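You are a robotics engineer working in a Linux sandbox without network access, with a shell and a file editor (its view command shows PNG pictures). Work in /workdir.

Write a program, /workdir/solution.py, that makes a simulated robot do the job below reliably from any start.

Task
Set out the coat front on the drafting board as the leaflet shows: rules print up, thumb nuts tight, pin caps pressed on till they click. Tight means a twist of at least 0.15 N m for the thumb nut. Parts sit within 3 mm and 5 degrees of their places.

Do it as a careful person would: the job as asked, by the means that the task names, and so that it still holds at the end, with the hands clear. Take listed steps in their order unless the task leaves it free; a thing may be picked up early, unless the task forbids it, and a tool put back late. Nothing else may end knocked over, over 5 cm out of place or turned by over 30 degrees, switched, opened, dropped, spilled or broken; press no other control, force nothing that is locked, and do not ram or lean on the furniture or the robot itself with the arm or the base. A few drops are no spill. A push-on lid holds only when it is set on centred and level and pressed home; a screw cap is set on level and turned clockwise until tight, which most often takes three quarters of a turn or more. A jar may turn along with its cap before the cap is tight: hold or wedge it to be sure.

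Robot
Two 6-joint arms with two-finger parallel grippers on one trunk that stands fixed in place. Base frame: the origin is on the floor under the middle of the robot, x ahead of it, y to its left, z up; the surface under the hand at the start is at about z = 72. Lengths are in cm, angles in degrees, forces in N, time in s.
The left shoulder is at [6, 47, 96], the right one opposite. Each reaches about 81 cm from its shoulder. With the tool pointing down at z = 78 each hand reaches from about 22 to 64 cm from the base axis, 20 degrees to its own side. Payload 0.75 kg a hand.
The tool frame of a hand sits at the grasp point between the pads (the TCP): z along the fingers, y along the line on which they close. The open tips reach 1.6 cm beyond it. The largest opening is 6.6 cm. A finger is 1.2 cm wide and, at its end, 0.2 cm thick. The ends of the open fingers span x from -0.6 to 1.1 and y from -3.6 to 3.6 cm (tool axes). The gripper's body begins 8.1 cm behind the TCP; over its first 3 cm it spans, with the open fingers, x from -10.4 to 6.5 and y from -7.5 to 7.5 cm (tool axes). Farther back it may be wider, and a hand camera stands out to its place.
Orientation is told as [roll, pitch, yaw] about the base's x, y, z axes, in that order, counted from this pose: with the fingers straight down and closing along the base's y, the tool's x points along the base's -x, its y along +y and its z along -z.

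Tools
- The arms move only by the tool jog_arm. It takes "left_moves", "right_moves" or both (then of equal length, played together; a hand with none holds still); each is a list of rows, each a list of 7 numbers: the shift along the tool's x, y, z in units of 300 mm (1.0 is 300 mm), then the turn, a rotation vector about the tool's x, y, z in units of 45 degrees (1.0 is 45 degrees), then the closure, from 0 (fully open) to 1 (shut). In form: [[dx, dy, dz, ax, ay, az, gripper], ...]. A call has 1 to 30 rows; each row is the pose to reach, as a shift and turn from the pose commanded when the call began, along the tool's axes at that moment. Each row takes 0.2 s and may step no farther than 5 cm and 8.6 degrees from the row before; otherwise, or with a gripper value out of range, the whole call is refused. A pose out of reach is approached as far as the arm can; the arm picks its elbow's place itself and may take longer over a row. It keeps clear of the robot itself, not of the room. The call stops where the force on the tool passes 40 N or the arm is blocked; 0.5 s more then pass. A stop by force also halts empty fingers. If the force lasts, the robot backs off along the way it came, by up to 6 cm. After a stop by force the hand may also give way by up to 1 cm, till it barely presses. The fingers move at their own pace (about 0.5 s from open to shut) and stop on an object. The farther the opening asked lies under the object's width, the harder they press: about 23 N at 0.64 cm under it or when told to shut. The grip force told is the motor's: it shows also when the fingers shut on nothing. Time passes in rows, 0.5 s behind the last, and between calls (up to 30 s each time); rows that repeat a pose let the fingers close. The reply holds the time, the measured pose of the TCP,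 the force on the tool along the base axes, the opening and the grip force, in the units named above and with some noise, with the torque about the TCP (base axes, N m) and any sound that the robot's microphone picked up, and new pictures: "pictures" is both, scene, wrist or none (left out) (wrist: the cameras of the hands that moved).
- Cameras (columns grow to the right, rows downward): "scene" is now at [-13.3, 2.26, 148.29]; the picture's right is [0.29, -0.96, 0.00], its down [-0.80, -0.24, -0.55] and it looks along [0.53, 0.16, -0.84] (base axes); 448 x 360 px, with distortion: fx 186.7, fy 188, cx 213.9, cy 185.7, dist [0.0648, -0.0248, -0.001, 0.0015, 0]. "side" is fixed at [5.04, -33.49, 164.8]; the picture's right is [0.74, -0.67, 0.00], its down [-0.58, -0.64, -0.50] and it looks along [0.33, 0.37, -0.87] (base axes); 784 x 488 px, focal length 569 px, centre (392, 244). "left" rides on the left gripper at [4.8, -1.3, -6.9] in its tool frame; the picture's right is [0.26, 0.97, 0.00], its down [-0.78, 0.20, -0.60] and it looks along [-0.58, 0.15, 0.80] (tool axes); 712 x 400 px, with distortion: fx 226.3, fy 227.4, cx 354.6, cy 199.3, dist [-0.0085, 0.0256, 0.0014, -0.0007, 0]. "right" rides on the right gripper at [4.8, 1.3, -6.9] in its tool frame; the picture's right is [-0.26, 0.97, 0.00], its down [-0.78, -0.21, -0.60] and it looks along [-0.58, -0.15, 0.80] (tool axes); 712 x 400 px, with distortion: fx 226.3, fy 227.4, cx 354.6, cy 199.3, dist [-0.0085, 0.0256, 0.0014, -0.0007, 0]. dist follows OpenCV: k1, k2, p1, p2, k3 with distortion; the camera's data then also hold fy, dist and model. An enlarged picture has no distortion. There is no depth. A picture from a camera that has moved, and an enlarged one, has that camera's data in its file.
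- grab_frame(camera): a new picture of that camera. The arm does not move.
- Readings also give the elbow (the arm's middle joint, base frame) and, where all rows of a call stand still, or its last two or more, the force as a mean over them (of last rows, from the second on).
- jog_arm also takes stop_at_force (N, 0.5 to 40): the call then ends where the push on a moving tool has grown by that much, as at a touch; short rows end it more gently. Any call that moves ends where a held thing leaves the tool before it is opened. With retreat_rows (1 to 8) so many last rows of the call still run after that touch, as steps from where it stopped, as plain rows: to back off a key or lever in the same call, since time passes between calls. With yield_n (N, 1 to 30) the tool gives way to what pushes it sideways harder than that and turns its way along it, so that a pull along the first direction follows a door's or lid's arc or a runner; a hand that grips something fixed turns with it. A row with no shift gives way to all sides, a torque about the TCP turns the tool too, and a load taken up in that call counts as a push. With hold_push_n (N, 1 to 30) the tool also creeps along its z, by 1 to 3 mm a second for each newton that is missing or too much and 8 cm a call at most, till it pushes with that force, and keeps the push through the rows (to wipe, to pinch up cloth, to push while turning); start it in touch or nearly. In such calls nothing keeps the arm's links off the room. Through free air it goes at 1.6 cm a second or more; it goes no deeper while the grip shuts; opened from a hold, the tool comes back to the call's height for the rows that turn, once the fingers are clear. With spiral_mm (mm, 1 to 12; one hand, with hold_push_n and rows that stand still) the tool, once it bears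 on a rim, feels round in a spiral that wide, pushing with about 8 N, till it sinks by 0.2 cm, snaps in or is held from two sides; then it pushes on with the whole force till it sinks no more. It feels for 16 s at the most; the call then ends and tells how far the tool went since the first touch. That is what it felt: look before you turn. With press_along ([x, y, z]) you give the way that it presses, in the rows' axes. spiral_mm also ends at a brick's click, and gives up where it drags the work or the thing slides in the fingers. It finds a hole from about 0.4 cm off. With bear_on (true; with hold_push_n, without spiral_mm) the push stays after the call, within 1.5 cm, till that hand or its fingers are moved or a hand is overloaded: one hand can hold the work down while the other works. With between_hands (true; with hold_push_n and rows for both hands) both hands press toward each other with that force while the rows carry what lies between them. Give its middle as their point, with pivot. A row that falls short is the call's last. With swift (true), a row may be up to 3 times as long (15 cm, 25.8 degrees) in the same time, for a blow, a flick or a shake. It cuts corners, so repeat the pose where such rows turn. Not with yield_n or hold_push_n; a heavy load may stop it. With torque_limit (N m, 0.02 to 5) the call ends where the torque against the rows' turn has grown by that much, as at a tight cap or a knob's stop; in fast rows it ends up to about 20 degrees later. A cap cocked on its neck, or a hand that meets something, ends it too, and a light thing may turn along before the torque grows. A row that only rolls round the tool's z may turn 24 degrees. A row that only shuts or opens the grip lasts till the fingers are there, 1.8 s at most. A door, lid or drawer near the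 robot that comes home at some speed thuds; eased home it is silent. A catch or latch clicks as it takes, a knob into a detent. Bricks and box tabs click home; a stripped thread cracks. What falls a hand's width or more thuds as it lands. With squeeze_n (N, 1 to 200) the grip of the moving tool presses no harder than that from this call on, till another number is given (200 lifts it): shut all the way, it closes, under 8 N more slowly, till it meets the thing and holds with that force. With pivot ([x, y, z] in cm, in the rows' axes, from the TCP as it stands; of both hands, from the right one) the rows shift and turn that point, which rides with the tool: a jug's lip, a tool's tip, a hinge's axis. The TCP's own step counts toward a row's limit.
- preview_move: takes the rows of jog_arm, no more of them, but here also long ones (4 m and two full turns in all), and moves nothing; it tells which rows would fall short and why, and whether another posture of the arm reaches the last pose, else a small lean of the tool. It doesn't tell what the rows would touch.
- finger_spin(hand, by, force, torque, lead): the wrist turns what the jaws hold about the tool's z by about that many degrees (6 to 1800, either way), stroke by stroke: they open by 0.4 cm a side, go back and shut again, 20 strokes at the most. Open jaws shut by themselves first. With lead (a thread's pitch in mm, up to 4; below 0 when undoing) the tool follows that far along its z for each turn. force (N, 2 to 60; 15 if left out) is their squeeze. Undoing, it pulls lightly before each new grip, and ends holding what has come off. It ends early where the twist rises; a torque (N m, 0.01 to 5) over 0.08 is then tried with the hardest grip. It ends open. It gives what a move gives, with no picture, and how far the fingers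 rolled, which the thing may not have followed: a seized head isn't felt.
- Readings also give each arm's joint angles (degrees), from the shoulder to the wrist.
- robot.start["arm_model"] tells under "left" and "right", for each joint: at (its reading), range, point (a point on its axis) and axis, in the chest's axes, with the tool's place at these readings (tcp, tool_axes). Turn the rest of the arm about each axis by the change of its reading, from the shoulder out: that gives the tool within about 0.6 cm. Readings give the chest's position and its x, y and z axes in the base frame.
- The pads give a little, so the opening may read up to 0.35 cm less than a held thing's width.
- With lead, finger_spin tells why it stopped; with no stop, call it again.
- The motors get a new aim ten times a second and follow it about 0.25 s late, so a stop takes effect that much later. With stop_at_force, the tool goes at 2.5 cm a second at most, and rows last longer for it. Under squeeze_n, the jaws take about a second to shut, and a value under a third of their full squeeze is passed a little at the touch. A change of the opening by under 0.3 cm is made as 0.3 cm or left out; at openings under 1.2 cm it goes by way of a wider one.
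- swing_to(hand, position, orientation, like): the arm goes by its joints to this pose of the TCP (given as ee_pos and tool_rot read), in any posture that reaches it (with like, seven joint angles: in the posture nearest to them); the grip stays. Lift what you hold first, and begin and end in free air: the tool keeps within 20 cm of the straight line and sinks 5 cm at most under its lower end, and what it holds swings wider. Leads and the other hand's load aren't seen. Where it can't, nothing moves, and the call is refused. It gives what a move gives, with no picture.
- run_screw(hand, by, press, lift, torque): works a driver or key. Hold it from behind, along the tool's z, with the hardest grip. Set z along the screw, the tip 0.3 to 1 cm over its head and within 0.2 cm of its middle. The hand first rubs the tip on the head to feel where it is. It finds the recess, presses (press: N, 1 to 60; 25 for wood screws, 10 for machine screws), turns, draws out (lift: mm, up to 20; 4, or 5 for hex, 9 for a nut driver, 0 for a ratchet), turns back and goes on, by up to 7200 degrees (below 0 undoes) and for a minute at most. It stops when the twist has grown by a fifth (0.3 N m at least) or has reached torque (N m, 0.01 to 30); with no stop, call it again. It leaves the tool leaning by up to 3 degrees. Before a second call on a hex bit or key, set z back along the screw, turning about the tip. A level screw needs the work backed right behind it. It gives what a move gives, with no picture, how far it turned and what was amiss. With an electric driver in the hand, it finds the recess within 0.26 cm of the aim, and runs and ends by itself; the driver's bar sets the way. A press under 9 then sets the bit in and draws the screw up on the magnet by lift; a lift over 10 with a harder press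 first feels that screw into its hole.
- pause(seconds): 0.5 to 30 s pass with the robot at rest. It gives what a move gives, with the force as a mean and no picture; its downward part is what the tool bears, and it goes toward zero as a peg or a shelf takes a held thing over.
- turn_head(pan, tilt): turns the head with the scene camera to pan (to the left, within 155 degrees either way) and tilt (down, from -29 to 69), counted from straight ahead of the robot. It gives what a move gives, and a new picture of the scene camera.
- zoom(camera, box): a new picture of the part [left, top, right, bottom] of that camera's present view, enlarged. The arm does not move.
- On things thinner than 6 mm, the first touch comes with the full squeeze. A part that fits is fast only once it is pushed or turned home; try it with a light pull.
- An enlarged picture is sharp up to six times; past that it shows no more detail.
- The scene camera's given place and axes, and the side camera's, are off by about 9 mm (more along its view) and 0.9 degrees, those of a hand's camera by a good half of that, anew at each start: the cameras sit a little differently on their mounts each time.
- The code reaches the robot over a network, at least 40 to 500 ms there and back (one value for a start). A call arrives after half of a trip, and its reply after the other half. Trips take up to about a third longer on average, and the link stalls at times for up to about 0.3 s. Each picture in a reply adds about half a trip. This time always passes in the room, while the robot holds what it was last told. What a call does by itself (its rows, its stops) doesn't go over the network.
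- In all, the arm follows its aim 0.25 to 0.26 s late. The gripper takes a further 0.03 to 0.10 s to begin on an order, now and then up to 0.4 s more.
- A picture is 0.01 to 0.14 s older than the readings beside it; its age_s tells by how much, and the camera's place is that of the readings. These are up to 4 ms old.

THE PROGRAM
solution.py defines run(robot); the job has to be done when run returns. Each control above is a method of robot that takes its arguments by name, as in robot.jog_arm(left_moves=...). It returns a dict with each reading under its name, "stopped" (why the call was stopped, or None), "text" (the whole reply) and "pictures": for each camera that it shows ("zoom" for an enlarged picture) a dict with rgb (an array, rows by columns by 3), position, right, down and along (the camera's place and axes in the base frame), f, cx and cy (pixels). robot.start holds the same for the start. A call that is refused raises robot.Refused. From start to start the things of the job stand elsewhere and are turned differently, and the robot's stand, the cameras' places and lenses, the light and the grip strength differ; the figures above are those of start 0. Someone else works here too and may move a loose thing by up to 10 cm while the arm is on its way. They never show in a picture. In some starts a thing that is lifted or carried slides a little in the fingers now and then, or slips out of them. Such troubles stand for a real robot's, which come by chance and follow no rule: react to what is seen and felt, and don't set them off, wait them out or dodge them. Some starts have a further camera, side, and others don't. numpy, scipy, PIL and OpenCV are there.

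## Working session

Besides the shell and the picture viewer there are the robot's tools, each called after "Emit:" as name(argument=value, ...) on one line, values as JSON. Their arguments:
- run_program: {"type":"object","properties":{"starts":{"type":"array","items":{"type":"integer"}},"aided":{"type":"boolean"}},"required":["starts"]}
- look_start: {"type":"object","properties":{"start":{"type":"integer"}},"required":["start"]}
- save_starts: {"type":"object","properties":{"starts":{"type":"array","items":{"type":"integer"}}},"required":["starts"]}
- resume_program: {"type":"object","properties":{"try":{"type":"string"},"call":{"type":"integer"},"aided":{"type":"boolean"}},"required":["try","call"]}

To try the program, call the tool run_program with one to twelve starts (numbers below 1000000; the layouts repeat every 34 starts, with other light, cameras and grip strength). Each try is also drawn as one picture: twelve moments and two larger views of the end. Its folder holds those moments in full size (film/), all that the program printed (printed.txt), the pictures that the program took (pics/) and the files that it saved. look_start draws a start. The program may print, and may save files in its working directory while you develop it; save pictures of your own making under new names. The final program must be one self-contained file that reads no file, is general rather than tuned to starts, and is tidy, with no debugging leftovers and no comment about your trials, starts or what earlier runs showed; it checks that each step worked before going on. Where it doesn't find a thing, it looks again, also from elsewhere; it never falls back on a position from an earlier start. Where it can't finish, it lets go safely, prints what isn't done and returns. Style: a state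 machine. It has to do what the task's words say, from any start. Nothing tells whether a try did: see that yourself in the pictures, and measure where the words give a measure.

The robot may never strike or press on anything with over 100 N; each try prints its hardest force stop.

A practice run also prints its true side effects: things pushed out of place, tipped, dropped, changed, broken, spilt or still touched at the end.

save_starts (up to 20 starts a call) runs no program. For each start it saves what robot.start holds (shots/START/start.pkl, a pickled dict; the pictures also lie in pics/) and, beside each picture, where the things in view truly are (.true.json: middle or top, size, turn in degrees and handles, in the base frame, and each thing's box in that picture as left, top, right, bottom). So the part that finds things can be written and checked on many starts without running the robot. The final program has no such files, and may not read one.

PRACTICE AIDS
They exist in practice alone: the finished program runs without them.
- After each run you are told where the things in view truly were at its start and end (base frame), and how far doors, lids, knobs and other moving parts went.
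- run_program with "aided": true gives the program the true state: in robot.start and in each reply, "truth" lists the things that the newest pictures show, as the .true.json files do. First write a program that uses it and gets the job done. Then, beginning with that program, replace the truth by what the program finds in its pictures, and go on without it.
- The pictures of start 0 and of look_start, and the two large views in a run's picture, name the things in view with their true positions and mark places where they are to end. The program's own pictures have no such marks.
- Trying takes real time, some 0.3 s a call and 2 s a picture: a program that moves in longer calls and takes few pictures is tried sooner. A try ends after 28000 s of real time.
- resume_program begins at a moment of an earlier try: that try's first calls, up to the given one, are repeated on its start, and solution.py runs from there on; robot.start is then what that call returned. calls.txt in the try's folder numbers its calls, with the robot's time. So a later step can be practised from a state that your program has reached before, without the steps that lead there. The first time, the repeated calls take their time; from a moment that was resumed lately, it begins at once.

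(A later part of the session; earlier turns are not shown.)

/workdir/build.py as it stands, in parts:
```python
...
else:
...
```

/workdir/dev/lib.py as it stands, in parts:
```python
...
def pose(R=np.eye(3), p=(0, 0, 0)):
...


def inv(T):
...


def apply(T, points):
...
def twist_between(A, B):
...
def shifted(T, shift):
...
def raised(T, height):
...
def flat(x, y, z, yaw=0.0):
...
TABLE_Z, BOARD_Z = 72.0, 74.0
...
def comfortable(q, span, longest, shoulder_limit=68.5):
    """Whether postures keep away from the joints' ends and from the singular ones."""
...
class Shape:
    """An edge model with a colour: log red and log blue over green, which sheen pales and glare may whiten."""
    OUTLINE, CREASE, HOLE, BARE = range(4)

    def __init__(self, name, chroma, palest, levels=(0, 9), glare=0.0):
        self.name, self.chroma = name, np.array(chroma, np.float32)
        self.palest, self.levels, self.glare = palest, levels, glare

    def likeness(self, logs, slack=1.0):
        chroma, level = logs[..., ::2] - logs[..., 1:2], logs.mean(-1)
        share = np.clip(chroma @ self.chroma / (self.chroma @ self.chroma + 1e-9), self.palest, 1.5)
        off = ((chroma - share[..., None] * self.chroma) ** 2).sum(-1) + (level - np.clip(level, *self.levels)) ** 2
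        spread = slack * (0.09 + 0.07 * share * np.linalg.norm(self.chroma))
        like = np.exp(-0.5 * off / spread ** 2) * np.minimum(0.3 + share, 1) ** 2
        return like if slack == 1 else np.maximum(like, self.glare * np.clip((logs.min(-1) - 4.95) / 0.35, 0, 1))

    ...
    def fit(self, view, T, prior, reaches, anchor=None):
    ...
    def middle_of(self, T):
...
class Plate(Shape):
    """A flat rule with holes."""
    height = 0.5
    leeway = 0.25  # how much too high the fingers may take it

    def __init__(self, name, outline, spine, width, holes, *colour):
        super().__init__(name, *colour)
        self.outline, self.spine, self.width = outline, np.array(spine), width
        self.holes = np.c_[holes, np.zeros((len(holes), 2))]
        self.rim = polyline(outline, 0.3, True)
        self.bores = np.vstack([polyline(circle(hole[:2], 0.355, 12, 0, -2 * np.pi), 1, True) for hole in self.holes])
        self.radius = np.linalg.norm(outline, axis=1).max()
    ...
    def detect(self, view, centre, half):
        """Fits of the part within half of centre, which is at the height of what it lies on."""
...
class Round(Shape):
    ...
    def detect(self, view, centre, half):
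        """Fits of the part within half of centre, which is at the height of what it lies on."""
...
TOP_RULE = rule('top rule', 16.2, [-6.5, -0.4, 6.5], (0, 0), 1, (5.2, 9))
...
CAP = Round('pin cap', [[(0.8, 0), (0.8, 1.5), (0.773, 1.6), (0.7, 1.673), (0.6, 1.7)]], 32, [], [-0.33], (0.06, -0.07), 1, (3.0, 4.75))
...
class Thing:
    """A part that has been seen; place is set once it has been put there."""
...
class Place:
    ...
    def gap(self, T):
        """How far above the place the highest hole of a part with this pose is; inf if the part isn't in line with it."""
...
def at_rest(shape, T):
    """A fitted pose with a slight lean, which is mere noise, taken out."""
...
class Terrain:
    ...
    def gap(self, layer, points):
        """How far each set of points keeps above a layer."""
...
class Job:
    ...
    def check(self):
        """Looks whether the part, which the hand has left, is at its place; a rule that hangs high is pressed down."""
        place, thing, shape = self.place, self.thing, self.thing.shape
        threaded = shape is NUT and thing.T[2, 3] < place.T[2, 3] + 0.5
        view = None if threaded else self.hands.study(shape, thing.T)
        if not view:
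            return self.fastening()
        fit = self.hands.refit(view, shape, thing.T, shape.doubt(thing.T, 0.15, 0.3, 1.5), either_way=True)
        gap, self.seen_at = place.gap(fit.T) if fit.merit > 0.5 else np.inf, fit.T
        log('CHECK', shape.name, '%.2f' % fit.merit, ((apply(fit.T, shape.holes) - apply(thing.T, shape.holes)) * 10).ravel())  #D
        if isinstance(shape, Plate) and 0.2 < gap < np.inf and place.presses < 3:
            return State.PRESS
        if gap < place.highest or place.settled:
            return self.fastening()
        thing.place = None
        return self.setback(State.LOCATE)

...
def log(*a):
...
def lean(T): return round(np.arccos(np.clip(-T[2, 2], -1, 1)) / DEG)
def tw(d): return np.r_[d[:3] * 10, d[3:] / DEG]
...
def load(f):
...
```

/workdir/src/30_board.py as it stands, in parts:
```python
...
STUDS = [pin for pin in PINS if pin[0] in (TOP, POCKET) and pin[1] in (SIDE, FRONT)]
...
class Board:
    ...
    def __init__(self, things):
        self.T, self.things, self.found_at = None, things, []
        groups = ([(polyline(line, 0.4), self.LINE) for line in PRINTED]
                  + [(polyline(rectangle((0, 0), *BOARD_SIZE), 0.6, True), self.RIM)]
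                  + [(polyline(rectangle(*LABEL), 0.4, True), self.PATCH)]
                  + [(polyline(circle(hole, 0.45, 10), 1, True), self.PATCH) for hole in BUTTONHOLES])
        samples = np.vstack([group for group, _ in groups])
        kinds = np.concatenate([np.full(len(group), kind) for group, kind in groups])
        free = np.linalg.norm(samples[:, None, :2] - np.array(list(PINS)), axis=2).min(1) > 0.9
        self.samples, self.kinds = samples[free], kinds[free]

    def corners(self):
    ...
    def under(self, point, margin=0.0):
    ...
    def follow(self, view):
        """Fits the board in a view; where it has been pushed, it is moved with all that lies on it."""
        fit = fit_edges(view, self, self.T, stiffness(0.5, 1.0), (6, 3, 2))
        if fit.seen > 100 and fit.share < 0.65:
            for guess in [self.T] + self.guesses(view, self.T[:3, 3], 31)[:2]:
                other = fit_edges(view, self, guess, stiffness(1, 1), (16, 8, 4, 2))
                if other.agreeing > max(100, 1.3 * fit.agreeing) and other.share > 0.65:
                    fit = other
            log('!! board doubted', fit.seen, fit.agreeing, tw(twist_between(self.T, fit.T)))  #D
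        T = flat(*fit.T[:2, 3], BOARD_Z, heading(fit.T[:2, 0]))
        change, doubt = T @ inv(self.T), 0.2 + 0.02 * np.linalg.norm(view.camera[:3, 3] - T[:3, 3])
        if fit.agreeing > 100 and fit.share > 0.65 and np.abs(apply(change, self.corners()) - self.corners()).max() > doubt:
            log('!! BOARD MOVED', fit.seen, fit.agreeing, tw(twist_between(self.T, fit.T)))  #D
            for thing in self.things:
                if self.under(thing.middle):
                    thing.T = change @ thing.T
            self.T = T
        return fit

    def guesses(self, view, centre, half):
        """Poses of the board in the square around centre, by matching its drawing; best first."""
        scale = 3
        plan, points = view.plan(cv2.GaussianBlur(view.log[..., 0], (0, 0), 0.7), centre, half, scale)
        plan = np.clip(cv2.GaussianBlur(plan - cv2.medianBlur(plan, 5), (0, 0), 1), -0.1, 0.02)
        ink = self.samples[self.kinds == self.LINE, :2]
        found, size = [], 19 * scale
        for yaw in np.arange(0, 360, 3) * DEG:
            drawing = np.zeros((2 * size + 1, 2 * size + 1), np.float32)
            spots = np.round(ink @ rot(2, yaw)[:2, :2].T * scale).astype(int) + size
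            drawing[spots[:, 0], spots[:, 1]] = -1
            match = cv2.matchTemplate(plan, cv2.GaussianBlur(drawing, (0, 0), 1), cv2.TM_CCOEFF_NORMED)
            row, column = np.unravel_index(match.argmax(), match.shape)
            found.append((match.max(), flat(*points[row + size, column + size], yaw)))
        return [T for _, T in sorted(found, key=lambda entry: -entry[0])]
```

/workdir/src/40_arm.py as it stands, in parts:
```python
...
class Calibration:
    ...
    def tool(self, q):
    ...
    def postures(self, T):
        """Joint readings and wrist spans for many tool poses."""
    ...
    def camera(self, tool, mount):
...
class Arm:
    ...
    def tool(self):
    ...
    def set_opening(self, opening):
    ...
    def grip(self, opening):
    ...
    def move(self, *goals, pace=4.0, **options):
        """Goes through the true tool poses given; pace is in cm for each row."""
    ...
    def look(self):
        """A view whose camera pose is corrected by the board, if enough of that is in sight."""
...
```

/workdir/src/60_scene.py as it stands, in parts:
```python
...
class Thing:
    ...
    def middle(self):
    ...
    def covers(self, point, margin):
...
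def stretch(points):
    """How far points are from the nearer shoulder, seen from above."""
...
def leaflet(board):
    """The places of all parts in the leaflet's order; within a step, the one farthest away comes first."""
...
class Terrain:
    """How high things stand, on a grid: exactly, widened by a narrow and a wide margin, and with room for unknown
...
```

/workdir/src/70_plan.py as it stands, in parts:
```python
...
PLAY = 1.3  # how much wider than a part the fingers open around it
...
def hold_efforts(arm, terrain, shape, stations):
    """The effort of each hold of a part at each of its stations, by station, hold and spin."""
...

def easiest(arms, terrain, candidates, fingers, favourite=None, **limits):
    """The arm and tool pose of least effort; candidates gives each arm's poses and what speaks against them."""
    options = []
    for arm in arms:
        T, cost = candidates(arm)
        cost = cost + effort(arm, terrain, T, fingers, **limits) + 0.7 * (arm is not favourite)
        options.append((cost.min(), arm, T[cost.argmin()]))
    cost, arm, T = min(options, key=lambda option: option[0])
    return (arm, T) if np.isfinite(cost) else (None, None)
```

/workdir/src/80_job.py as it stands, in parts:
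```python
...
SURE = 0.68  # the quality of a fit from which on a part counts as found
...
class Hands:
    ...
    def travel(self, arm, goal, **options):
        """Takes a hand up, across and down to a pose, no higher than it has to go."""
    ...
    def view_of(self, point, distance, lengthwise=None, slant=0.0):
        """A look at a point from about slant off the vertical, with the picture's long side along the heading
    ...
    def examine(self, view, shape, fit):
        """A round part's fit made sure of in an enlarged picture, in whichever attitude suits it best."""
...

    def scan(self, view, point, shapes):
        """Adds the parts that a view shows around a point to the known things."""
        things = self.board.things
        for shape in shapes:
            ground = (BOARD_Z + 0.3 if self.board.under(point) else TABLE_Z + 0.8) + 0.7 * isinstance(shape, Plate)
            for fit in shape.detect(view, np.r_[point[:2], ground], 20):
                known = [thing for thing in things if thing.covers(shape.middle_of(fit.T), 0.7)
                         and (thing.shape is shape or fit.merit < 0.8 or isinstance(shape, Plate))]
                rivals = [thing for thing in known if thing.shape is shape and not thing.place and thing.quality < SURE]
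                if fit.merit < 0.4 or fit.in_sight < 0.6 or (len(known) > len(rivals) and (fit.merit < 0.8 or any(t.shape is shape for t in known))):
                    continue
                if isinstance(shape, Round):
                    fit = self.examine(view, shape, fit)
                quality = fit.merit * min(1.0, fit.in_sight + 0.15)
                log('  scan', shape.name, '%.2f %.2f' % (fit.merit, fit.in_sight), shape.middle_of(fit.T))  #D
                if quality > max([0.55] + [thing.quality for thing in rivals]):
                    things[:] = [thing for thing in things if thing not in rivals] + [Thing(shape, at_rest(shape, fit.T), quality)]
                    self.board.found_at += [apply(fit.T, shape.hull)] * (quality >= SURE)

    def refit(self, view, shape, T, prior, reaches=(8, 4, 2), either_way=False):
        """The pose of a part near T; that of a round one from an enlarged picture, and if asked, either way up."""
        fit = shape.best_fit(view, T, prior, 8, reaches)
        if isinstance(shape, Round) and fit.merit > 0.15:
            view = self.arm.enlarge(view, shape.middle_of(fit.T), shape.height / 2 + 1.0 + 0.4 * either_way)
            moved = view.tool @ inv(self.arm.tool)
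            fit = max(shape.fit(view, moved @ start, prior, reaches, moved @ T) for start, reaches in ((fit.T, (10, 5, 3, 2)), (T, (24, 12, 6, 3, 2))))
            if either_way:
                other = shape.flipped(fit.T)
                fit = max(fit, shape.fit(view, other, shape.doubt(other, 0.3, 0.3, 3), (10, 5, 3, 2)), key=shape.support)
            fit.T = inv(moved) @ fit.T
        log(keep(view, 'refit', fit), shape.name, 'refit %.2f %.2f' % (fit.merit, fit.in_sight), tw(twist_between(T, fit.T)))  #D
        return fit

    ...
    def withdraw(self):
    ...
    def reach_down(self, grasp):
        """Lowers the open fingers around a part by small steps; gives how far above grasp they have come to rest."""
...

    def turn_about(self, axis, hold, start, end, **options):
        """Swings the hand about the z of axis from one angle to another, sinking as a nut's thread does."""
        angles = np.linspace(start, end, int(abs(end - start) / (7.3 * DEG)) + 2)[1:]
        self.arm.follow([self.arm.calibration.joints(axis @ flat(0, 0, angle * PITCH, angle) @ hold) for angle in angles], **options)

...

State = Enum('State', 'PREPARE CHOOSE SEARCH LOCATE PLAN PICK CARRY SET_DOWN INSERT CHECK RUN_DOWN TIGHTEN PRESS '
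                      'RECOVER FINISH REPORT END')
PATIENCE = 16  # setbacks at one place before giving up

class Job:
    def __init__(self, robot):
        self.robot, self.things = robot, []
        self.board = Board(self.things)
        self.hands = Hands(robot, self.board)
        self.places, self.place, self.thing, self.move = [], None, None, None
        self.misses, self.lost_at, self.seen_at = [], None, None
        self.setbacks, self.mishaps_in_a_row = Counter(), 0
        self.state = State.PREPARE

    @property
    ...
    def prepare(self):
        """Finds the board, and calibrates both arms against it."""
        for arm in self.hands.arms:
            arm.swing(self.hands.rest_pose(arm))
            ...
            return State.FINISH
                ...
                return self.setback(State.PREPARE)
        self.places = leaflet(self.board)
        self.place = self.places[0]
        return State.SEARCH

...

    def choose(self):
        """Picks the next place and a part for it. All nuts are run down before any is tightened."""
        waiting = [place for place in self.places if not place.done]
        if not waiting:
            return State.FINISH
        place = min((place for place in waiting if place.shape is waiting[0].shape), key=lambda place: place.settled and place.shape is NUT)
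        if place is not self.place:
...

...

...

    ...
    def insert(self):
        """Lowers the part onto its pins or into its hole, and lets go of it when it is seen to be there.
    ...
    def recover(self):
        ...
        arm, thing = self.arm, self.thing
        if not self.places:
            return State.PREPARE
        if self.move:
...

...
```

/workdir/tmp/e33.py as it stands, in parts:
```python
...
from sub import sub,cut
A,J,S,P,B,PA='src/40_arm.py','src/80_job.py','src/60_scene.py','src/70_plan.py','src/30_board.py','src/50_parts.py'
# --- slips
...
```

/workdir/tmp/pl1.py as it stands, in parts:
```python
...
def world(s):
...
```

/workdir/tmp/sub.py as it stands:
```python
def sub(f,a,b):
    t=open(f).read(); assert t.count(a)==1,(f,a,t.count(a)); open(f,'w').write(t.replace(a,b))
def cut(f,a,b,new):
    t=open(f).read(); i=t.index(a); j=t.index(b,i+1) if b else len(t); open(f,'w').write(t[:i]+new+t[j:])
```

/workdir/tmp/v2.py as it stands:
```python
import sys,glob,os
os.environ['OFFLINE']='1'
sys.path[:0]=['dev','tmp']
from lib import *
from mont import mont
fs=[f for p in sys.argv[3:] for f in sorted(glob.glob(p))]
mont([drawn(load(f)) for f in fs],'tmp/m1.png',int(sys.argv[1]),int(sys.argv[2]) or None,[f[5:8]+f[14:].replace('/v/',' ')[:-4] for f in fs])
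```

```bash
cd /workdir && python3 - <<'E'
import sys; sys.path.insert(0,'tmp')
from sub import sub,cut
A,J,S,P,B='src/40_arm.py','src/80_job.py','src/60_scene.py','src/70_plan.py','src/30_board.py'
sub(B,"self.T, self.things, self.found_at = None, things, []","self.T, self.things, self.found_at, self.adrift = None, things, [], False")
cut(B,"        change, doubt = T @ inv(self.T)","    def guesses(",'''        moved = np.abs(apply(T @ inv(self.T), self.corners()) - self.corners()).max()
        doubt = 0.2 + 0.02 * np.linalg.norm(view.camera[:3, 3] - T[:3, 3])
        if fit.agreeing > 100 and fit.share > 0.65 and (moved > doubt or self.adrift):
            log('!! BOARD MOVED', fit.seen, fit.agreeing, tw(twist_between(self.T, fit.T)))  #D
            self.move_to(T)
            self.adrift = False
        return fit

    def move_to(self, T):
        for thing in self.things:
            if self.under(thing.middle):
                thing.T = T @ inv(self.T) @ thing.T
        self.T = T

''')
sub(B,'"""Fits the board in a view; where it has been pushed, it is moved with all that lies on it."""','"""Fits the board in a view; if it has been pushed or slid (adrift), it is moved with all that lies on it."""')
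sub(P,'''def easiest(''','''def board_grip(arms, board, way):
    """The arm and the tool pose, in the board's frame, for sliding the board by a pin or the cap on it."""
    options = []
    for pin in (pin for pin in PINS if pin not in STUDS):
        T = board.T @ flat(*pin, PINS[pin] - 1.4)
        cap = next((thing for thing in board.things if thing.shape is CAP and thing.place and thing.covers(T[:3, 3], 0.3)), None)
        T, lever = cap.T if cap else T, T[:3, 3] - board.T[:3, 3]
        skew = (np.abs(np.cross(lever, way)[2]) - 0.15 * lever @ way) / np.linalg.norm(way)
        grasps, terrain = T @ CAP.holds, Terrain(board, without=cap)
        for arm in arms:
            cost = hold_efforts(arm, terrain, CAP, T[None])[0] + skew
            cost[~comfortable(*arm.calibration.postures(pose(np.eye(3), way) @ grasps), 59.5)] = np.inf
            options.append((cost.min(), arm, grasps.reshape(-1, 4, 4)[cost.argmin()]))
    cost, arm, grasp = min(options, key=lambda option: option[0])
    return (arm, inv(board.T) @ grasp) if np.isfinite(cost) else (None, None)


def easiest(''')
sub(J,'''    def turn_about(self''','''    def slide_board(self, way):
        """Takes the board by a pin, slides it over the table, and finds it anew."""
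        board = self.board
        arm, grasp = board_grip(self.arms, board, way)
        if arm is None:
            return
        arm.set_opening(CAP.width + PLAY)
        self.travel(arm, raised(board.T @ grasp, 3), dwell=1, pictures='wrist')
        arm.look()
        log('slide', arm.name, way, grasp[:3, 3], 'tilt', lean(grasp))  #D
        if self.reach_down(board.T @ grasp) < 0.4:
            board.adrift, start = True, arm.tool[:3, 3]
            try:
                arm.grip(0)
                log('  slide grip', arm.opening, arm.force)  #D
                if arm.opening > 0.2:
                    arm.move(shifted(board.T @ grasp, way), pace=0.6, touching=True)
                    log('  slid', arm.tool[:3, 3] - start, arm.opening, arm.force)  #D
                    arm.move(arm.tool, pace=0.6, touching=True)
            finally:
                board.move_to(shifted(board.T, (arm.tool[:3, 3] - start) * [1, 1, 0]))
                arm.grip(CAP.width + PLAY)
        self.withdraw()
        self.view_of(board.T[:3, 3], 20)

    def turn_about(self''')
sub(J,"'PREPARE CHOOSE SEARCH LOCATE","'PREPARE CHOOSE SEARCH SLIDE LOCATE")
sub(J,"        self.state = State.PREPARE\n","        self.home, self.slides = None, Counter()\n        self.state = State.PREPARE\n")
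sub(J,"        self.places = leaflet(self.board)\n","        self.places, self.home = leaflet(self.board), self.board.T[:3, 3]\n")
sub(J,'''        if not waiting:
            return State.FINISH
''','''        if self.board_way().any() and self.slides[len(waiting)] < 3:
            self.slides[len(waiting)] += 1
            return State.SLIDE
        if not waiting:
            return State.FINISH
''')
sub(J,'''    def choose(self):''','''    def board_way(self):
        """How the board is to be slid: within reach before the work, if it stands too far off, and back afterwards."""
        board = self.board.T
        if all(place.done for place in self.places):
            way = self.home - board[:3, 3]
            return way * (np.linalg.norm(way) > 4)
        if any(place.move for place in self.places) or not self.things:
            return np.zeros(3)
        needed = (max(stretch(place.T[:3, 3]) for place in self.places) - EASY_STRETCH) / 0.8
        length = min(needed, board[0, 3] - min(thing.middle[0] for thing in self.things) - 6)
        axis = board[:3, np.abs(board[0, :2]).argmax()]
        return -np.sign(axis[0]) * axis * length * (length > 2.2)

    def slide(self):
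        self.hands.slide_board(self.board_way())
        return State.CHOOSE

    def choose(self):''')
sub(J,"PATIENCE = 16","EASY_STRETCH = 67.3  # up to here from a shoulder a hand can still work among the parts on the board\nPATIENCE = 16")
sub(J,'''        if not self.places:
            print('Nothing''','''        if self.places and np.linalg.norm(self.home - self.board.T[:3, 3]) > 4.5:
            undone['sliding the board back'] = 1
        if not self.places:
            print('Nothing''')
E
python3 build.py; cat > tmp/pl7.py <<'E'
import sys; sys.path[:0]=['tmp']
from pl1 import *
for s in (4,1,33):
    board,arms=world(s); j=Job.__new__(Job); j.board,j.things,j.places,j.home=board,board.things,leaflet(board),board.T[:3,3]
    way=j.board_way(); t0=time.time(); arm,g=board_grip(arms,board,way); print(s,way,arm.name,g[:3,3],lean(g),time.time()-t0)
    board.move_to(shifted(board.T,way)); print(' again',j.board_way())
    for place in j.places:
        th=min((t for t in board.things if t.shape is place.shape and not t.place),key=lambda t:np.linalg.norm(t.middle-place.T[:3,3])); th.T=place.T; th.place=place; place.done=True
    way=j.board_way()
    if way.any(): arm,g=board_grip(arms,board,way); print(' back',way,arm.name,g[:3,3],lean(g))
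E
python3 tmp/pl7.py; python3 tmp/pl4.py 4,-8.3,0.9
```

```text
2207 lines
4 [-8.27  0.87  0.  ] left [1.81 6.34 3.  ] 0 0.3283231258392334
 again [ 0. -0. -0.]
 back [ 8.27 -0.87  0.  ] left [ 2.1  -5.76  2.91] 20
1 [-3.66 -0.13 -0.  ] left [ 2.39 -6.34  2.5 ] 0 0.23446297645568848
 again [-0. -0. -0.]
33 [-4.59 -0.   -0.  ] left [ 2.16 -6.18  2.5 ] 0 0.20680522918701172
 again [-0. -0. -0.]
 back [4.59 0.   0.  ] left [2.01 6.42 3.64] 20
4 (-8.3, 0.9) lon:2L-10 lon:1L0 che:4R10L5 top:1L-5 poc:1R10 wai:5R15L0 lap:1L0 arm:4R5L0 nut:4R25/60 nut:1R5/140 nut:4R0L0/180 nut:4R0L0/180 cap:4R0L15 cap:4R0L5 cap:2R15 cap:3R0L0 cap:3R0L0 peg:6R0L25 peg:12R55L15
```

Emit:
run_program(starts=[4,8])

```text
start 4: the program ran to its end; ended at 191 s after 59 calls; force stops 0; side effects: none; picture: runs/033_start4/film.png
truly, at the start (base frame, cm): drafting board middle [55.8, 11.7, 74.2], turned 84.0 degrees; long drafting rule middle [55.3, 51.9, 73.8], turned -3.0 degrees; long drafting rule middle [55.0, 46.7, 73.8], turned -3.0 degrees; top line rule middle [54.5, 36.3, 73.8], turned -3.0 degrees; chest line rule middle [61.0, -16.0, 73.8], turned 0.0 degrees; waist line rule middle [61.0, -11.0, 73.8], turned 0.0 degrees; pocket line rule middle [61.0, -21.0, 73.8], turned 0.0 degrees; lapel rule middle [54.7, 41.5, 73.8], turned -3.0 degrees; armhole template middle [61.6, -28.1, 73.8], turned 0.0 degrees; button peg middle [36.4, -30.7, 72.9], turned -86.0 degrees; button peg middle [40.1, -12.6, 74.3], turned -83.0 degrees; thumb nut middle [49.5, -11.5, 73.5], turned 90.0 degrees; thumb nut middle [49.5, -17.5, 73.5], turned 90.0 degrees; thumb nut middle [49.5, -23.5, 73.5], turned 90.0 degrees; thumb nut middle [49.5, -29.5, 73.5], turned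 90.0 degrees; pin cap middle [44.8, -10.9, 73.6], turned 90.0 degrees
truly, at the end (base frame, cm): drafting board middle [55.8, 11.7, 74.2], turned 84.0 degrees; long drafting rule middle [55.3, 51.9, 73.8], turned -3.0 degrees; long drafting rule middle [55.0, 46.7, 73.8], turned -3.0 degrees; top line rule middle [54.5, 36.3, 73.8], turned -3.0 degrees; chest line rule middle [61.0, -16.0, 73.8], turned 0.0 degrees; waist line rule middle [61.0, -11.0, 73.8], turned 0.0 degrees; pocket line rule middle [61.0, -21.0, 73.8], turned 0.0 degrees; lapel rule middle [54.7, 41.5, 73.8], turned -3.0 degrees; armhole template middle [61.6, -28.1, 73.8], turned 0.0 degrees; button peg middle [36.4, -30.7, 72.9], turned -86.0 degrees; button peg middle [40.1, -12.6, 74.3], turned -83.0 degrees; thumb nut middle [49.5, -11.5, 73.5], turned 90.0 degrees; thumb nut middle [49.5, -17.5, 73.5], turned 90.0 degrees; thumb nut middle [49.5, -23.5, 73.5], turned 90.0 degrees; thumb nut middle [49.5, -29.5, 73.5], turned 90.0 degrees; pin cap middle [44.8, -10.9, 73.6], turned 90.0 degrees
Not done: 2 x long rule, 1 x chest rule, 1 x top rule, 1 x pocket rule, 1 x waist rule, 1 x lapel rule, 1 x armhole template, 4 x thumb nut, 5 x pin cap, 2 x button peg

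start 8: the program ran to its end; ended at 688 s after 355 calls; force stops 0; side effects: none; picture: runs/033_start8/film.png
truly, at the start (base frame, cm): drafting board middle [48.9, 22.7, 74.2], turned -2.0 degrees; long drafting rule middle [49.0, 56.3, 73.8], turned 0.0 degrees; long drafting rule middle [49.0, 51.1, 73.8], turned 0.0 degrees; top line rule middle [49.0, 40.7, 73.8], turned 0.0 degrees; chest line rule middle [55.3, -10.2, 73.8], turned 1.0 degrees; waist line rule middle [55.3, -5.2, 73.8], turned 1.0 degrees; pocket line rule middle [55.4, -15.2, 73.8], turned 1.0 degrees; lapel rule middle [49.0, 45.9, 73.8], turned 0.0 degrees; armhole template middle [56.1, -22.3, 73.8], turned 1.0 degrees; button peg middle [35.7, -8.4, 74.3], turned 159.0 degrees; button peg middle [33.3, -26.2, 74.3], turned -41.0 degrees; thumb nut middle [44.1, -6.7, 73.5], turned -72.0 degrees; thumb nut middle [43.9, -11.8, 73.5], turned 91.0 degrees; thumb nut middle [43.9, -17.8, 73.5], turned 91.0 degrees; thumb nut middle [44.0, -23.8, 73.5], turned 91.0 degrees; pin cap middle [39.1, -5.3, 73.6], turned 91.0 degrees
truly, at the end (base frame, cm): drafting board middle [48.9, 22.7, 74.2], turned -2.0 degrees; long drafting rule middle [49.2, 16.2, 74.2], turned -2.0 degrees; long drafting rule middle [49.6, 29.2, 74.2], turned -2.0 degrees; top line rule middle [62.4, 22.2, 74.7], turned 88.0 degrees; chest line rule middle [55.3, -10.2, 73.8], turned 1.0 degrees; waist line rule middle [55.3, -5.2, 73.8], turned 1.0 degrees; pocket line rule middle [55.4, -15.2, 73.8], turned 1.0 degrees; lapel rule middle [49.0, 45.9, 73.8], turned 0.0 degrees; armhole template middle [56.1, -22.3, 73.8], turned 1.0 degrees; button peg middle [35.7, -8.4, 74.3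], turned 159.0 degrees; button peg middle [33.3, -26.2, 74.3], turned -41.0 degrees; thumb nut middle [44.1, -6.7, 73.5], turned -72.0 degrees; thumb nut middle [43.9, -11.8, 73.5], turned 91.0 degrees; thumb nut middle [43.9, -17.8, 73.5], turned 91.0 degrees; thumb nut middle [44.0, -23.8, 73.5], turned 91.0 degrees; pin cap middle [39.1, -5.3, 73.6], turned 91.0 degrees
Not done: 1 x top rule, 1 x chest rule, 1 x waist rule, 1 x pocket rule, 1 x lapel rule, 1 x armhole template, 4 x thumb nut, 5 x pin cap, 2 x button peg
```

```bash
cd /workdir; grep -m1 -A14 "CRASH" runs/033_start4/out.txt | cut -c1-170; grep -m1 -A14 "CRASH" runs/033_start8/out.txt | cut -c1-170; ./lg 033_start8 "CHECK|INSERT|plan|!! S" 14
```

```text
!! CRASH Traceback (most recent call last):
  File "solution.py", line 1779, in run
    self.state, self.mishaps_in_a_row = getattr(self, self.state.name.lower())(), 0
                                        ~~~~~~~~~~~~~~~~~~~~~~~~~~~~~~~~~~~~~~^^
  File "solution.py", line 1836, in search
    self.hands.scan(view, point, self.missing())
    ~~~~~~~~~~~~~~~^^^^^^^^^^^^^^^^^^^^^^^^^^^^^
  File "solution.py", line 1536, in scan
    self.board.found_at += [apply(fit.T, shape.hull)] * (quality >= SURE)
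                           ~~~~~~~~~~~~~~~~~~~~~~~~~~~^~~~~~~~~~~~~~~~~~~
TypeError: can't multiply sequence by non-int of type 'numpy.bool'

!! SETBACK in SEARCH long rule -> RECOVER
== RECOVER call 42 t 158.8
== checkpoint call 44 t 161.7 CHOOSE 0 long rule
!! CRASH Traceback (most recent call last):
  File "solution.py", line 1779, in run
    self.state, self.mishaps_in_a_row = getattr(self, self.state.name.lower())(), 0
                                        ~~~~~~~~~~~~~~~~~~~~~~~~~~~~~~~~~~~~~~^^
  File "solution.py", line 1836, in search
    self.hands.scan(view, point, self.missing())
    ~~~~~~~~~~~~~~~^^^^^^^^^^^^^^^^^^^^^^^^^^^^^
  File "solution.py", line 1536, in scan
    self.board.found_at += [apply(fit.T, shape.hull)] * (quality >= SURE)
                           ~~~~~~~~~~~~~~~~~~~~~~~~~~~^~~~~~~~~~~~~~~~~~~
TypeError: can't multiply sequence by non-int of type 'numpy.bool'

!! SETBACK in SEARCH long rule -> RECOVER
== RECOVER call 41 t 157.5
== checkpoint call 43 t 160.4 CHOOSE 0 long rule
!! SETBACK in LOCATE top rule -> CHOOSE
!! SETBACK in SEARCH top rule -> RECOVER
!! SETBACK in SEARCH top rule -> RECOVER
!! SETBACK in SEARCH top rule -> RECOVER
!! SETBACK in SEARCH top rule -> RECOVER
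!! SETBACK in SEARCH top rule -> RECOVER
!! SETBACK in SEARCH top rule -> RECOVER
!! SETBACK in SEARCH top rule -> RECOVER
!! SETBACK in SEARCH top rule -> RECOVER
!! SETBACK in SEARCH top rule -> RECOVER
!! SETBACK in SEARCH top rule -> RECOVER
!! SETBACK in SEARCH top rule -> RECOVER
!! SETBACK in SEARCH top rule -> RECOVER
!! SETBACK in SEARCH top rule -> RECOVER
```

```bash
cd /workdir && python3 - <<'E'
import sys; sys.path.insert(0,'tmp')
from sub import sub,cut
J='src/80_job.py'
cut(J,'    def scan(self','    def refit(self','''    def scan(self, view, point, shapes):
        """Adds the parts that a view shows around a point to the known things."""
        ground = BOARD_Z + 0.3 if self.board.under(point) else TABLE_Z + 0.8
        for shape in shapes:
            for fit in shape.detect(view, np.r_[point[:2], ground + 0.7 * isinstance(shape, Plate)], 20):
                if fit.merit >= 0.4 and fit.in_sight >= 0.6:
                    self.consider(view, shape, fit)

    def consider(self, view, shape, fit):
        """Takes a fit for a new thing, or for a better sight of a doubtful one, unless a known thing explains it."""
        things, middle = self.board.things, shape.middle_of(fit.T)
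        near = [thing for thing in things if thing.covers(middle, 0.7)]
        doubtful = [thing for thing in near if thing.shape is shape and not thing.place and thing.quality < SURE]
        if any(thing.shape is shape or fit.merit < 0.8 for thing in near if thing not in doubtful):
            return
        if isinstance(shape, Round):
            fit = self.examine(view, shape, fit)
        quality = fit.merit * min(1.0, fit.in_sight + 0.15)
        log('  scan', shape.name, '%.2f %.2f' % (fit.merit, fit.in_sight), shape.middle_of(fit.T))  #D
        if quality > max([0.55] + [thing.quality for thing in doubtful]):
            things[:] = [thing for thing in things if thing not in doubtful] + [Thing(shape, at_rest(shape, fit.T), quality)]
            if quality >= SURE:
                self.board.found_at.append(apply(fit.T, shape.hull))

''')
E
python3 build.py; grep -n "CHECK\|INSERT\|^plan\|locate\|  down\|press\|push" runs/033_start8/out.txt | cut -c1-170 | tail -32
```

```text
2212 lines
33:4 long rule locate 0.99 0.88 [49.   54.91 73.51] [ 60.37  -4.38   5.55   0.27  -0.02 179.46]
35:plan left final [ 0.5 -6.5  0. ] tilts [10, 10] hold [-1.21  0.    1.57] sweep 0 [2.09 1.39 0.69 0.  ]
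43:  down [-1.02 -0.24 -1.77 -0.03 -0.16 -0.07] [ 3.  -0.5  1.7]
48:== checkpoint call 57 t 185.4 INSERT 0 long rule
72:  INSERT long rule 0 True shift 0 off 0.13 height 0.72 of 1.35 [0.21 0.32 0.5  0.72]
73:== CHECK call 82 t 213.0
75:CHECK long rule 0.89 [-1.06 -0.22 -1.56 -1.06 -0.15 -1.22 -1.06 -0.02 -0.63 -1.05  0.14  0.1 ]
97:11 long rule locate 0.96 1.00 [48.96 49.66 73.57] [ 0.05  0.29  0.19 -0.   -0.05 -0.01]
99:plan left final [0.5 6.5 0. ] tilts [10, 10] hold [-1.21  0.    1.57] sweep 0 [2.04 1.36 0.68 0.  ]
105:  down [-0.87 -0.02 -0.12 -0.    0.3   0.13] [-1.4 -1.3  2.7]
110:== checkpoint call 96 t 244.6 INSERT 1 long rule
132:  INSERT long rule 0 True shift 0 off 0.15 height 0.36 of 1.35 [0.36 0.33 0.28 0.22]
133:== CHECK call 119 t 270.0
135:CHECK long rule 0.98 [-0.1   0.02 -1.27 -0.11 -0.09 -1.14 -0.12 -0.27 -0.93 -0.13 -0.51 -0.68]
157:18 top rule locate 0.98 1.00 [48.86 39.27 73.61] [ 0.04  1.2   1.26  0.   -0.06 -0.39]
159:plan left final [13.5 -0.   0.5] tilts [10, 10] hold [7.73 0.   1.57] sweep 0 [5.94 2.07 3.87 0.  ]
165:  down [ 0.07 -0.81 -0.46  0.03 -0.24 -0.09] [-1.   0.1  3.3]
170:== checkpoint call 133 t 302.9 INSERT 2 top rule
185:  INSERT top rule 0 True shift 0 off 0.09 height 0.26 of 0.85 [0.26 0.21 0.16]
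186:== CHECK call 148 t 320.2
188:CHECK top rule 0.46 [ 0.18 -0.72 -0.18  0.48 -0.74 -0.33  0.81 -0.75 -0.49]
189:!! SETBACK in CHECK top rule -> LOCATE
191:24 top rule locate 0.49 1.00 [62.17 20.65 74.47] [ 0.56 -0.75 -0.32 -0.13 -0.02 -0.34]
```

```bash
cd /workdir && ls runs/033_start8/v | sed -n 20,26p; python3 tmp/v2.py 2 712 'runs/033_start8/v/0023*' 'runs/033_start8/v/0024*'; grep -h "^CHECK" runs/032*/out.txt | awk '{n=$2" "$3; m[n]=m[n]" "$4} END{for(k in m) print k, m[k]}' | cut -c1-200
```

```text
0020_refit.pkl
0021_refit.pkl
0022_refit.pkl
0023_refit.pkl
0024_locate.pkl
0025_search.pkl
0026_search.pkl
pocket rule  0.85 0.95 0.98 0.98 0.86 0.98 0.92 0.96 0.98 0.98 0.96
button peg  0.85 0.85 0.91 0.91 0.91 0.77 0.90 0.91 0.91 0.88 0.86 0.90 0.91 0.91 0.94 0.90 0.93 0.91
long rule  0.88 0.91 0.94 0.96 0.95 0.97 0.87 0.90 0.93 0.99 0.90 0.98 0.98 0.94 0.98 0.98 0.98 0.98 0.91 0.97 0.98 0.92 0.98 0.97
lapel rule  0.98 0.91 0.82 0.83 0.99 0.92 0.89 0.93 0.98 0.98 0.86
waist rule  0.95 0.98 0.98 0.95 0.98 0.98 0.98 0.98 0.98 0.90 0.96
top rule  0.98 0.98 0.98 0.98 0.98 0.98 0.98 0.98 0.98 0.98 0.98 0.50
thumb nut  0.14 0.04
armhole template  0.98 0.98 0.97 0.92 0.97 0.98 0.97 0.97 0.96 0.96 0.98
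chest rule  0.82 0.78 0.96 0.96 0.85 0.98 0.93 0.90 0.82 0.86 0.97
```

View /workdir/tmp/m1.png

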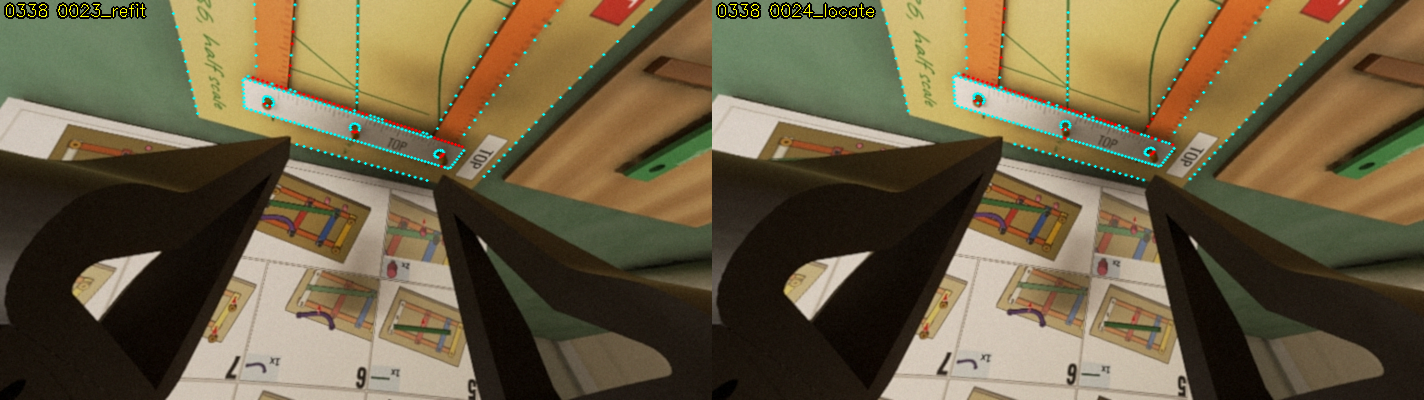

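```bash
cd /workdir && python3 - <<'E'
import sys; sys.path.insert(0,'tmp')
from sub import sub,cut
J,PA='src/80_job.py','src/50_parts.py'
sub(PA,"        off = ((chroma - share[..., None] * self.chroma) ** 2).sum(-1) + (level - np.clip(level, *self.levels)) ** 2\n",
"        darkest, brightest = self.levels[0] - self.shade * (slack > 1), self.levels[1]\n        off = ((chroma - share[..., None] * self.chroma) ** 2).sum(-1) + (level - np.clip(level, darkest, brightest)) ** 2\n")
sub(PA,"    OUTLINE, CREASE, HOLE, BARE = range(4)\n","    OUTLINE, CREASE, HOLE, BARE = range(4)\n    shade = 0.0  # how much darker it may be where it is expected than where it is sought\n")
sub(PA,"    height = 0.5\n","    height, shade = 0.5, 0.9\n")
sub(J,"place.gap(fit.T) if fit.merit > 0.5 else np.inf","place.gap(fit.T) if fit.merit > (0.35 if isinstance(shape, Plate) else 0.5) else np.inf")
E
python3 build.py; cat > tmp/t1.py <<'E'
import sys,glob,os
os.environ['OFFLINE']='1'
sys.path[:0]=['dev','tmp']
from lib import *
for f in ['runs/033_start8/v/0023_refit.pkl','runs/033_start8/v/0024_locate.pkl']:
    v=load(f); n,T,prior,reaches,anchor,T2,m=v.inputs[0]
    fit=TOP_RULE.fit(v,T,prior,reaches,anchor); print(m,fit.merit,fit.parts,tw(twist_between(T2,fit.T)))
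E
python3 tmp/t1.py
```

```text
2214 lines
0.4588283622697476 0.6129032258064516 (np.float64(0.6129032258064516), np.float64(0.7567567567567568), 0.5395488142967224) [-0.    0.04  0.03 -0.07  0.   -0.07]
0.4896301123884416 0.6693548387096774 (np.float64(0.6693548387096774), np.float64(0.7837837837837838), 0.5493440628051758) [ 0.    0.05  0.02 -0.09  0.01 -0.06]
```

```bash
cd /workdir && (python3 -m pyflakes solution.py 2>&1 | head -5)
```

```text
python3.13: No module named pyflakes
```

Emit:
run_program(starts=[4,8])

```text
start 4: the program ran to its end; ended at 2900 s after 1749 calls; force stops 0; side effects: none; picture: runs/034_start4/film.png
truly, at the start (base frame, cm): drafting board middle [55.8, 11.7, 74.2], turned 84.0 degrees; long drafting rule middle [55.3, 51.9, 73.8], turned -3.0 degrees; long drafting rule middle [55.0, 46.7, 73.8], turned -3.0 degrees; top line rule middle [54.5, 36.3, 73.8], turned -3.0 degrees; chest line rule middle [61.0, -16.0, 73.8], turned 0.0 degrees; waist line rule middle [61.0, -11.0, 73.8], turned 0.0 degrees; pocket line rule middle [61.0, -21.0, 73.8], turned 0.0 degrees; lapel rule middle [54.7, 41.5, 73.8], turned -3.0 degrees; armhole template middle [61.6, -28.1, 73.8], turned 0.0 degrees; button peg middle [36.4, -30.7, 72.9], turned -86.0 degrees; button peg middle [40.1, -12.6, 74.3], turned -83.0 degrees; thumb nut middle [49.5, -11.5, 73.5], turned 90.0 degrees; thumb nut middle [49.5, -17.5, 73.5], turned 90.0 degrees; thumb nut middle [49.5, -23.5, 73.5], turned 90.0 degrees; thumb nut middle [49.5, -29.5, 73.5], turned 90.0 degrees; pin cap middle [44.8, -10.9, 73.6], turned 90.0 degrees
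truly, at the end (base frame, cm): drafting board middle [52.1, 13.4, 74.2], turned 84.0 degrees; long drafting rule middle [58.7, 13.3, 74.2], turned 84.0 degrees; long drafting rule middle [45.8, 14.5, 74.2], turned 84.0 degrees; top line rule middle [53.6, 26.8, 74.7], turned 174.0 degrees; chest line rule middle [52.4, 15.5, 74.7], turned 174.0 degrees; waist line rule middle [51.5, 6.4, 74.7], turned 174.0 degrees; pocket line rule middle [50.8, 1.0, 74.7], turned -6.0 degrees; lapel rule middle [55.9, 16.3, 75.2], turned -80.0 degrees; armhole template middle [48.0, 21.6, 75.2], turned 84.0 degrees; button peg middle [36.4, -30.7, 72.9], turned -86.0 degrees; button peg middle [40.1, -12.6, 74.3], turned -83.0 degrees; thumb nut middle [57.3, 0.3, 75.7], turned 160.0 degrees; thumb nut middle [44.4, 1.7, 75.7], turned 137.0 degrees; thumb nut middle [60.0, 26.2, 75.7], turned 152.0 degrees; thumb nut middle [47.1, 27.5, 76.2], turned -155.0 degrees; pin cap middle [57.9, 5.7, 76.4], turned 120.0 degrees
Not done: 2 x button peg

start 8: the program ran to its end; ended at 597 s after 279 calls; force stops 0; side effects: none; picture: runs/034_start8/film.png
truly, at the start (base frame, cm): drafting board middle [48.9, 22.7, 74.2], turned -2.0 degrees; long drafting rule middle [49.0, 56.3, 73.8], turned 0.0 degrees; long drafting rule middle [49.0, 51.1, 73.8], turned 0.0 degrees; top line rule middle [49.0, 40.7, 73.8], turned 0.0 degrees; chest line rule middle [55.3, -10.2, 73.8], turned 1.0 degrees; waist line rule middle [55.3, -5.2, 73.8], turned 1.0 degrees; pocket line rule middle [55.4, -15.2, 73.8], turned 1.0 degrees; lapel rule middle [49.0, 45.9, 73.8], turned 0.0 degrees; armhole template middle [56.1, -22.3, 73.8], turned 1.0 degrees; button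 peg middle [35.7, -8.4, 74.3], turned 159.0 degrees; button peg middle [33.3, -26.2, 74.3], turned -41.0 degrees; thumb nut middle [44.1, -6.7, 73.5], turned -72.0 degrees; thumb nut middle [43.9, -11.8, 73.5], turned 91.0 degrees; thumb nut middle [43.9, -17.8, 73.5], turned 91.0 degrees; thumb nut middle [44.0, -23.8, 73.5], turned 91.0 degrees; pin cap middle [39.1, -5.3, 73.6], turned 91.0 degrees
truly, at the end (base frame, cm): drafting board middle [48.9, 22.7, 74.2], turned -2.0 degrees; long drafting rule middle [49.6, 29.2, 74.2], turned -2.0 degrees; long drafting rule middle [49.2, 16.2, 74.2], turned -2.0 degrees; top line rule middle [62.3, 22.2, 74.7], turned 88.0 degrees; chest line rule middle [39.3, 3.8, 72.2], turned 28.0 degrees; waist line rule middle [55.3, -5.2, 73.8], turned 1.0 degrees; pocket line rule middle [55.4, -15.2, 73.8], turned 1.0 degrees; lapel rule middle [49.0, 45.9, 73.8], turned 0.0 degrees; armhole template middle [56.1, -22.3, 73.8], turned 1.0 degrees; button peg middle [35.7, -8.4, 74.3], turned 159.0 degrees; button peg middle [33.3, -26.2, 74.3], turned -41.0 degrees; thumb nut middle [44.1, -6.7, 73.5], turned -72.0 degrees; thumb nut middle [43.9, -11.8, 73.5], turned 91.0 degrees; thumb nut middle [43.9, -17.8, 73.5], turned 91.0 degrees; thumb nut middle [44.0, -23.8, 73.5], turned 91.0 degrees; pin cap middle [39.1, -5.3, 73.6], turned 91.0 degrees
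Not done: 1 x chest rule, 1 x waist rule, 1 x pocket rule, 1 x lapel rule, 1 x armhole template, 4 x thumb nut, 5 x pin cap, 2 x button peg
```

```bash
cd /workdir; ./lg 034_start4 "slid|BOARD|CRASH|MISHAP" 20; ./lg 034_start4 "peg|^plan" 6;  echo; grep -n "^plan\|locate\|!!\|  down\|shut" runs/034_start8/out.txt | cut -c1-170 | tail -20
```

```text
slide left [-10.23   1.08   0.  ] [2.1  6.17 3.  ] tilt 0
  slide grip 0.56 [ 0.8 -0.5  3.4]
!! MISHAP <run_path>.Slip: stopped in row 10 (left hand): the held thing left the tool; the commanded pose is now the measured one
!! BOARD MOVED 205 200 [37.43  1.51 -0.21  0.07 -0.04 -0.19]
slide left [-4.99  0.53  0.  ] [1.89 6.25 3.  ] tilt 0
  slide grip 0.56 [-12.8   8.5   3.6]
!! MISHAP <run_path>.Slip: stopped in row 9 (left hand): the held thing left the tool; the commanded pose is now the measured one
!! BOARD MOVED 194 190 [35.07  0.57  0.14 -0.04 -0.05  0.09]
slide left [-3.92  0.43  0.  ] [1.85 6.29 3.  ] tilt 0
  slide grip 0.56 [-2.6  2.5  0.9]
  slid [-1.91  1.21  0.34] 0.56 [ 27.7 -12.3 -10.5]
!! BOARD MOVED 299 299 [ 4.71 -5.28  0.08 -0.02  0.02  0.08]
== checkpoint call 1745 t 2891.5 PLAN 17 button peg
!! SETBACK in PLAN button peg -> LOCATE
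229 button peg examine 0.83 -> 0.93 [ 41.9  -12.86  74.21] lean 0
230 button peg locate 0.93 1.00 [ 41.76 -12.97  72.72] [-0.25 -0.08  0.7   0.07  0.04  7.26]
== checkpoint call 1747 t 2894.7 PLAN 17 button peg
!! SETBACK in PLAN button peg -> LOCATE

195:  shut [ 0.2  -0.83 -0.4   0.03 -0.    0.03] [-1.7 -0.3  2.9] 1.9 23.8
225:82 top rule locate 0.98 1.00 [48.87 39.26 73.6 ] [-0.05 -0.33  0.24 -0.   -0.12  0.07]
227:plan left final [13.5  0.   0.5] tilts [20, 20] hold [3.91 0.   1.54] sweep 0 [4.41 1.   3.41 0.  ]
233:  down [-0.52  0.09 -0.02  0.07 -0.11  0.13] [ 1.3 -0.5  2.3]
234:  shut [-1.23  0.51 -0.93 -0.02  0.09  0.27] [11.5 -0.8  4.6] 1.9 23.4
259:88 chest rule locate 0.97 1.00 [ 54.72 -11.65  73.59] [ 0.25  2.94 -3.31  0.01 -0.23 -1.14]
261:plan right transfer [ -8.88 -19.15  -2.  ] tilts [10, 10] hold [-3.01  0.    1.68] sweep 0 [5.46 0.34 0.35 4.77]
270:  down [ 0.41 -0.38  2.94  0.34 -0.25 -0.06] [12.9 10.5 -4.4]
271:!! SETBACK in PICK chest rule -> LOCATE
273:90 chest rule locate 0.95 1.00 [ 54.73 -11.67  73.56] [-0.43  0.53  1.5   0.    0.06 -0.07]
275:plan right transfer [ -8.88 -19.15  -2.  ] tilts [5, 5] hold [-5.92  0.    1.62] sweep 0 [6.19 0.8  0.62 4.77]
282:  down [0.87 0.7  0.77 0.01 0.03 0.16] [0.5 0.8 3.5]
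283:  shut [ 0.99  0.68 -0.99  0.11 -0.17  0.25] [7.  5.7 3.2] 1.94 24.0
293:!! SETBACK in SET_DOWN chest rule -> LOCATE
295:93 chest rule locate 0.96 1.00 [38.89  2.53 71.9 ] [-0.95  0.37 -1.   -0.53  1.   -0.26]
297:!! SETBACK in PLAN chest rule -> LOCATE
299:94 chest rule locate 0.97 0.97 [38.85  2.49 71.88] [-0.47 -0.35 -0.18 -0.28  0.52 -0.  ]
301:!! SETBACK in PLAN chest rule -> LOCATE
303:95 chest rule locate 0.98 1.00 [38.91  2.51 71.83] [ 0.56  0.19 -0.47 -0.52  1.   -0.13]
305:!! SETBACK in PLAN chest rule -> LOCATE
```

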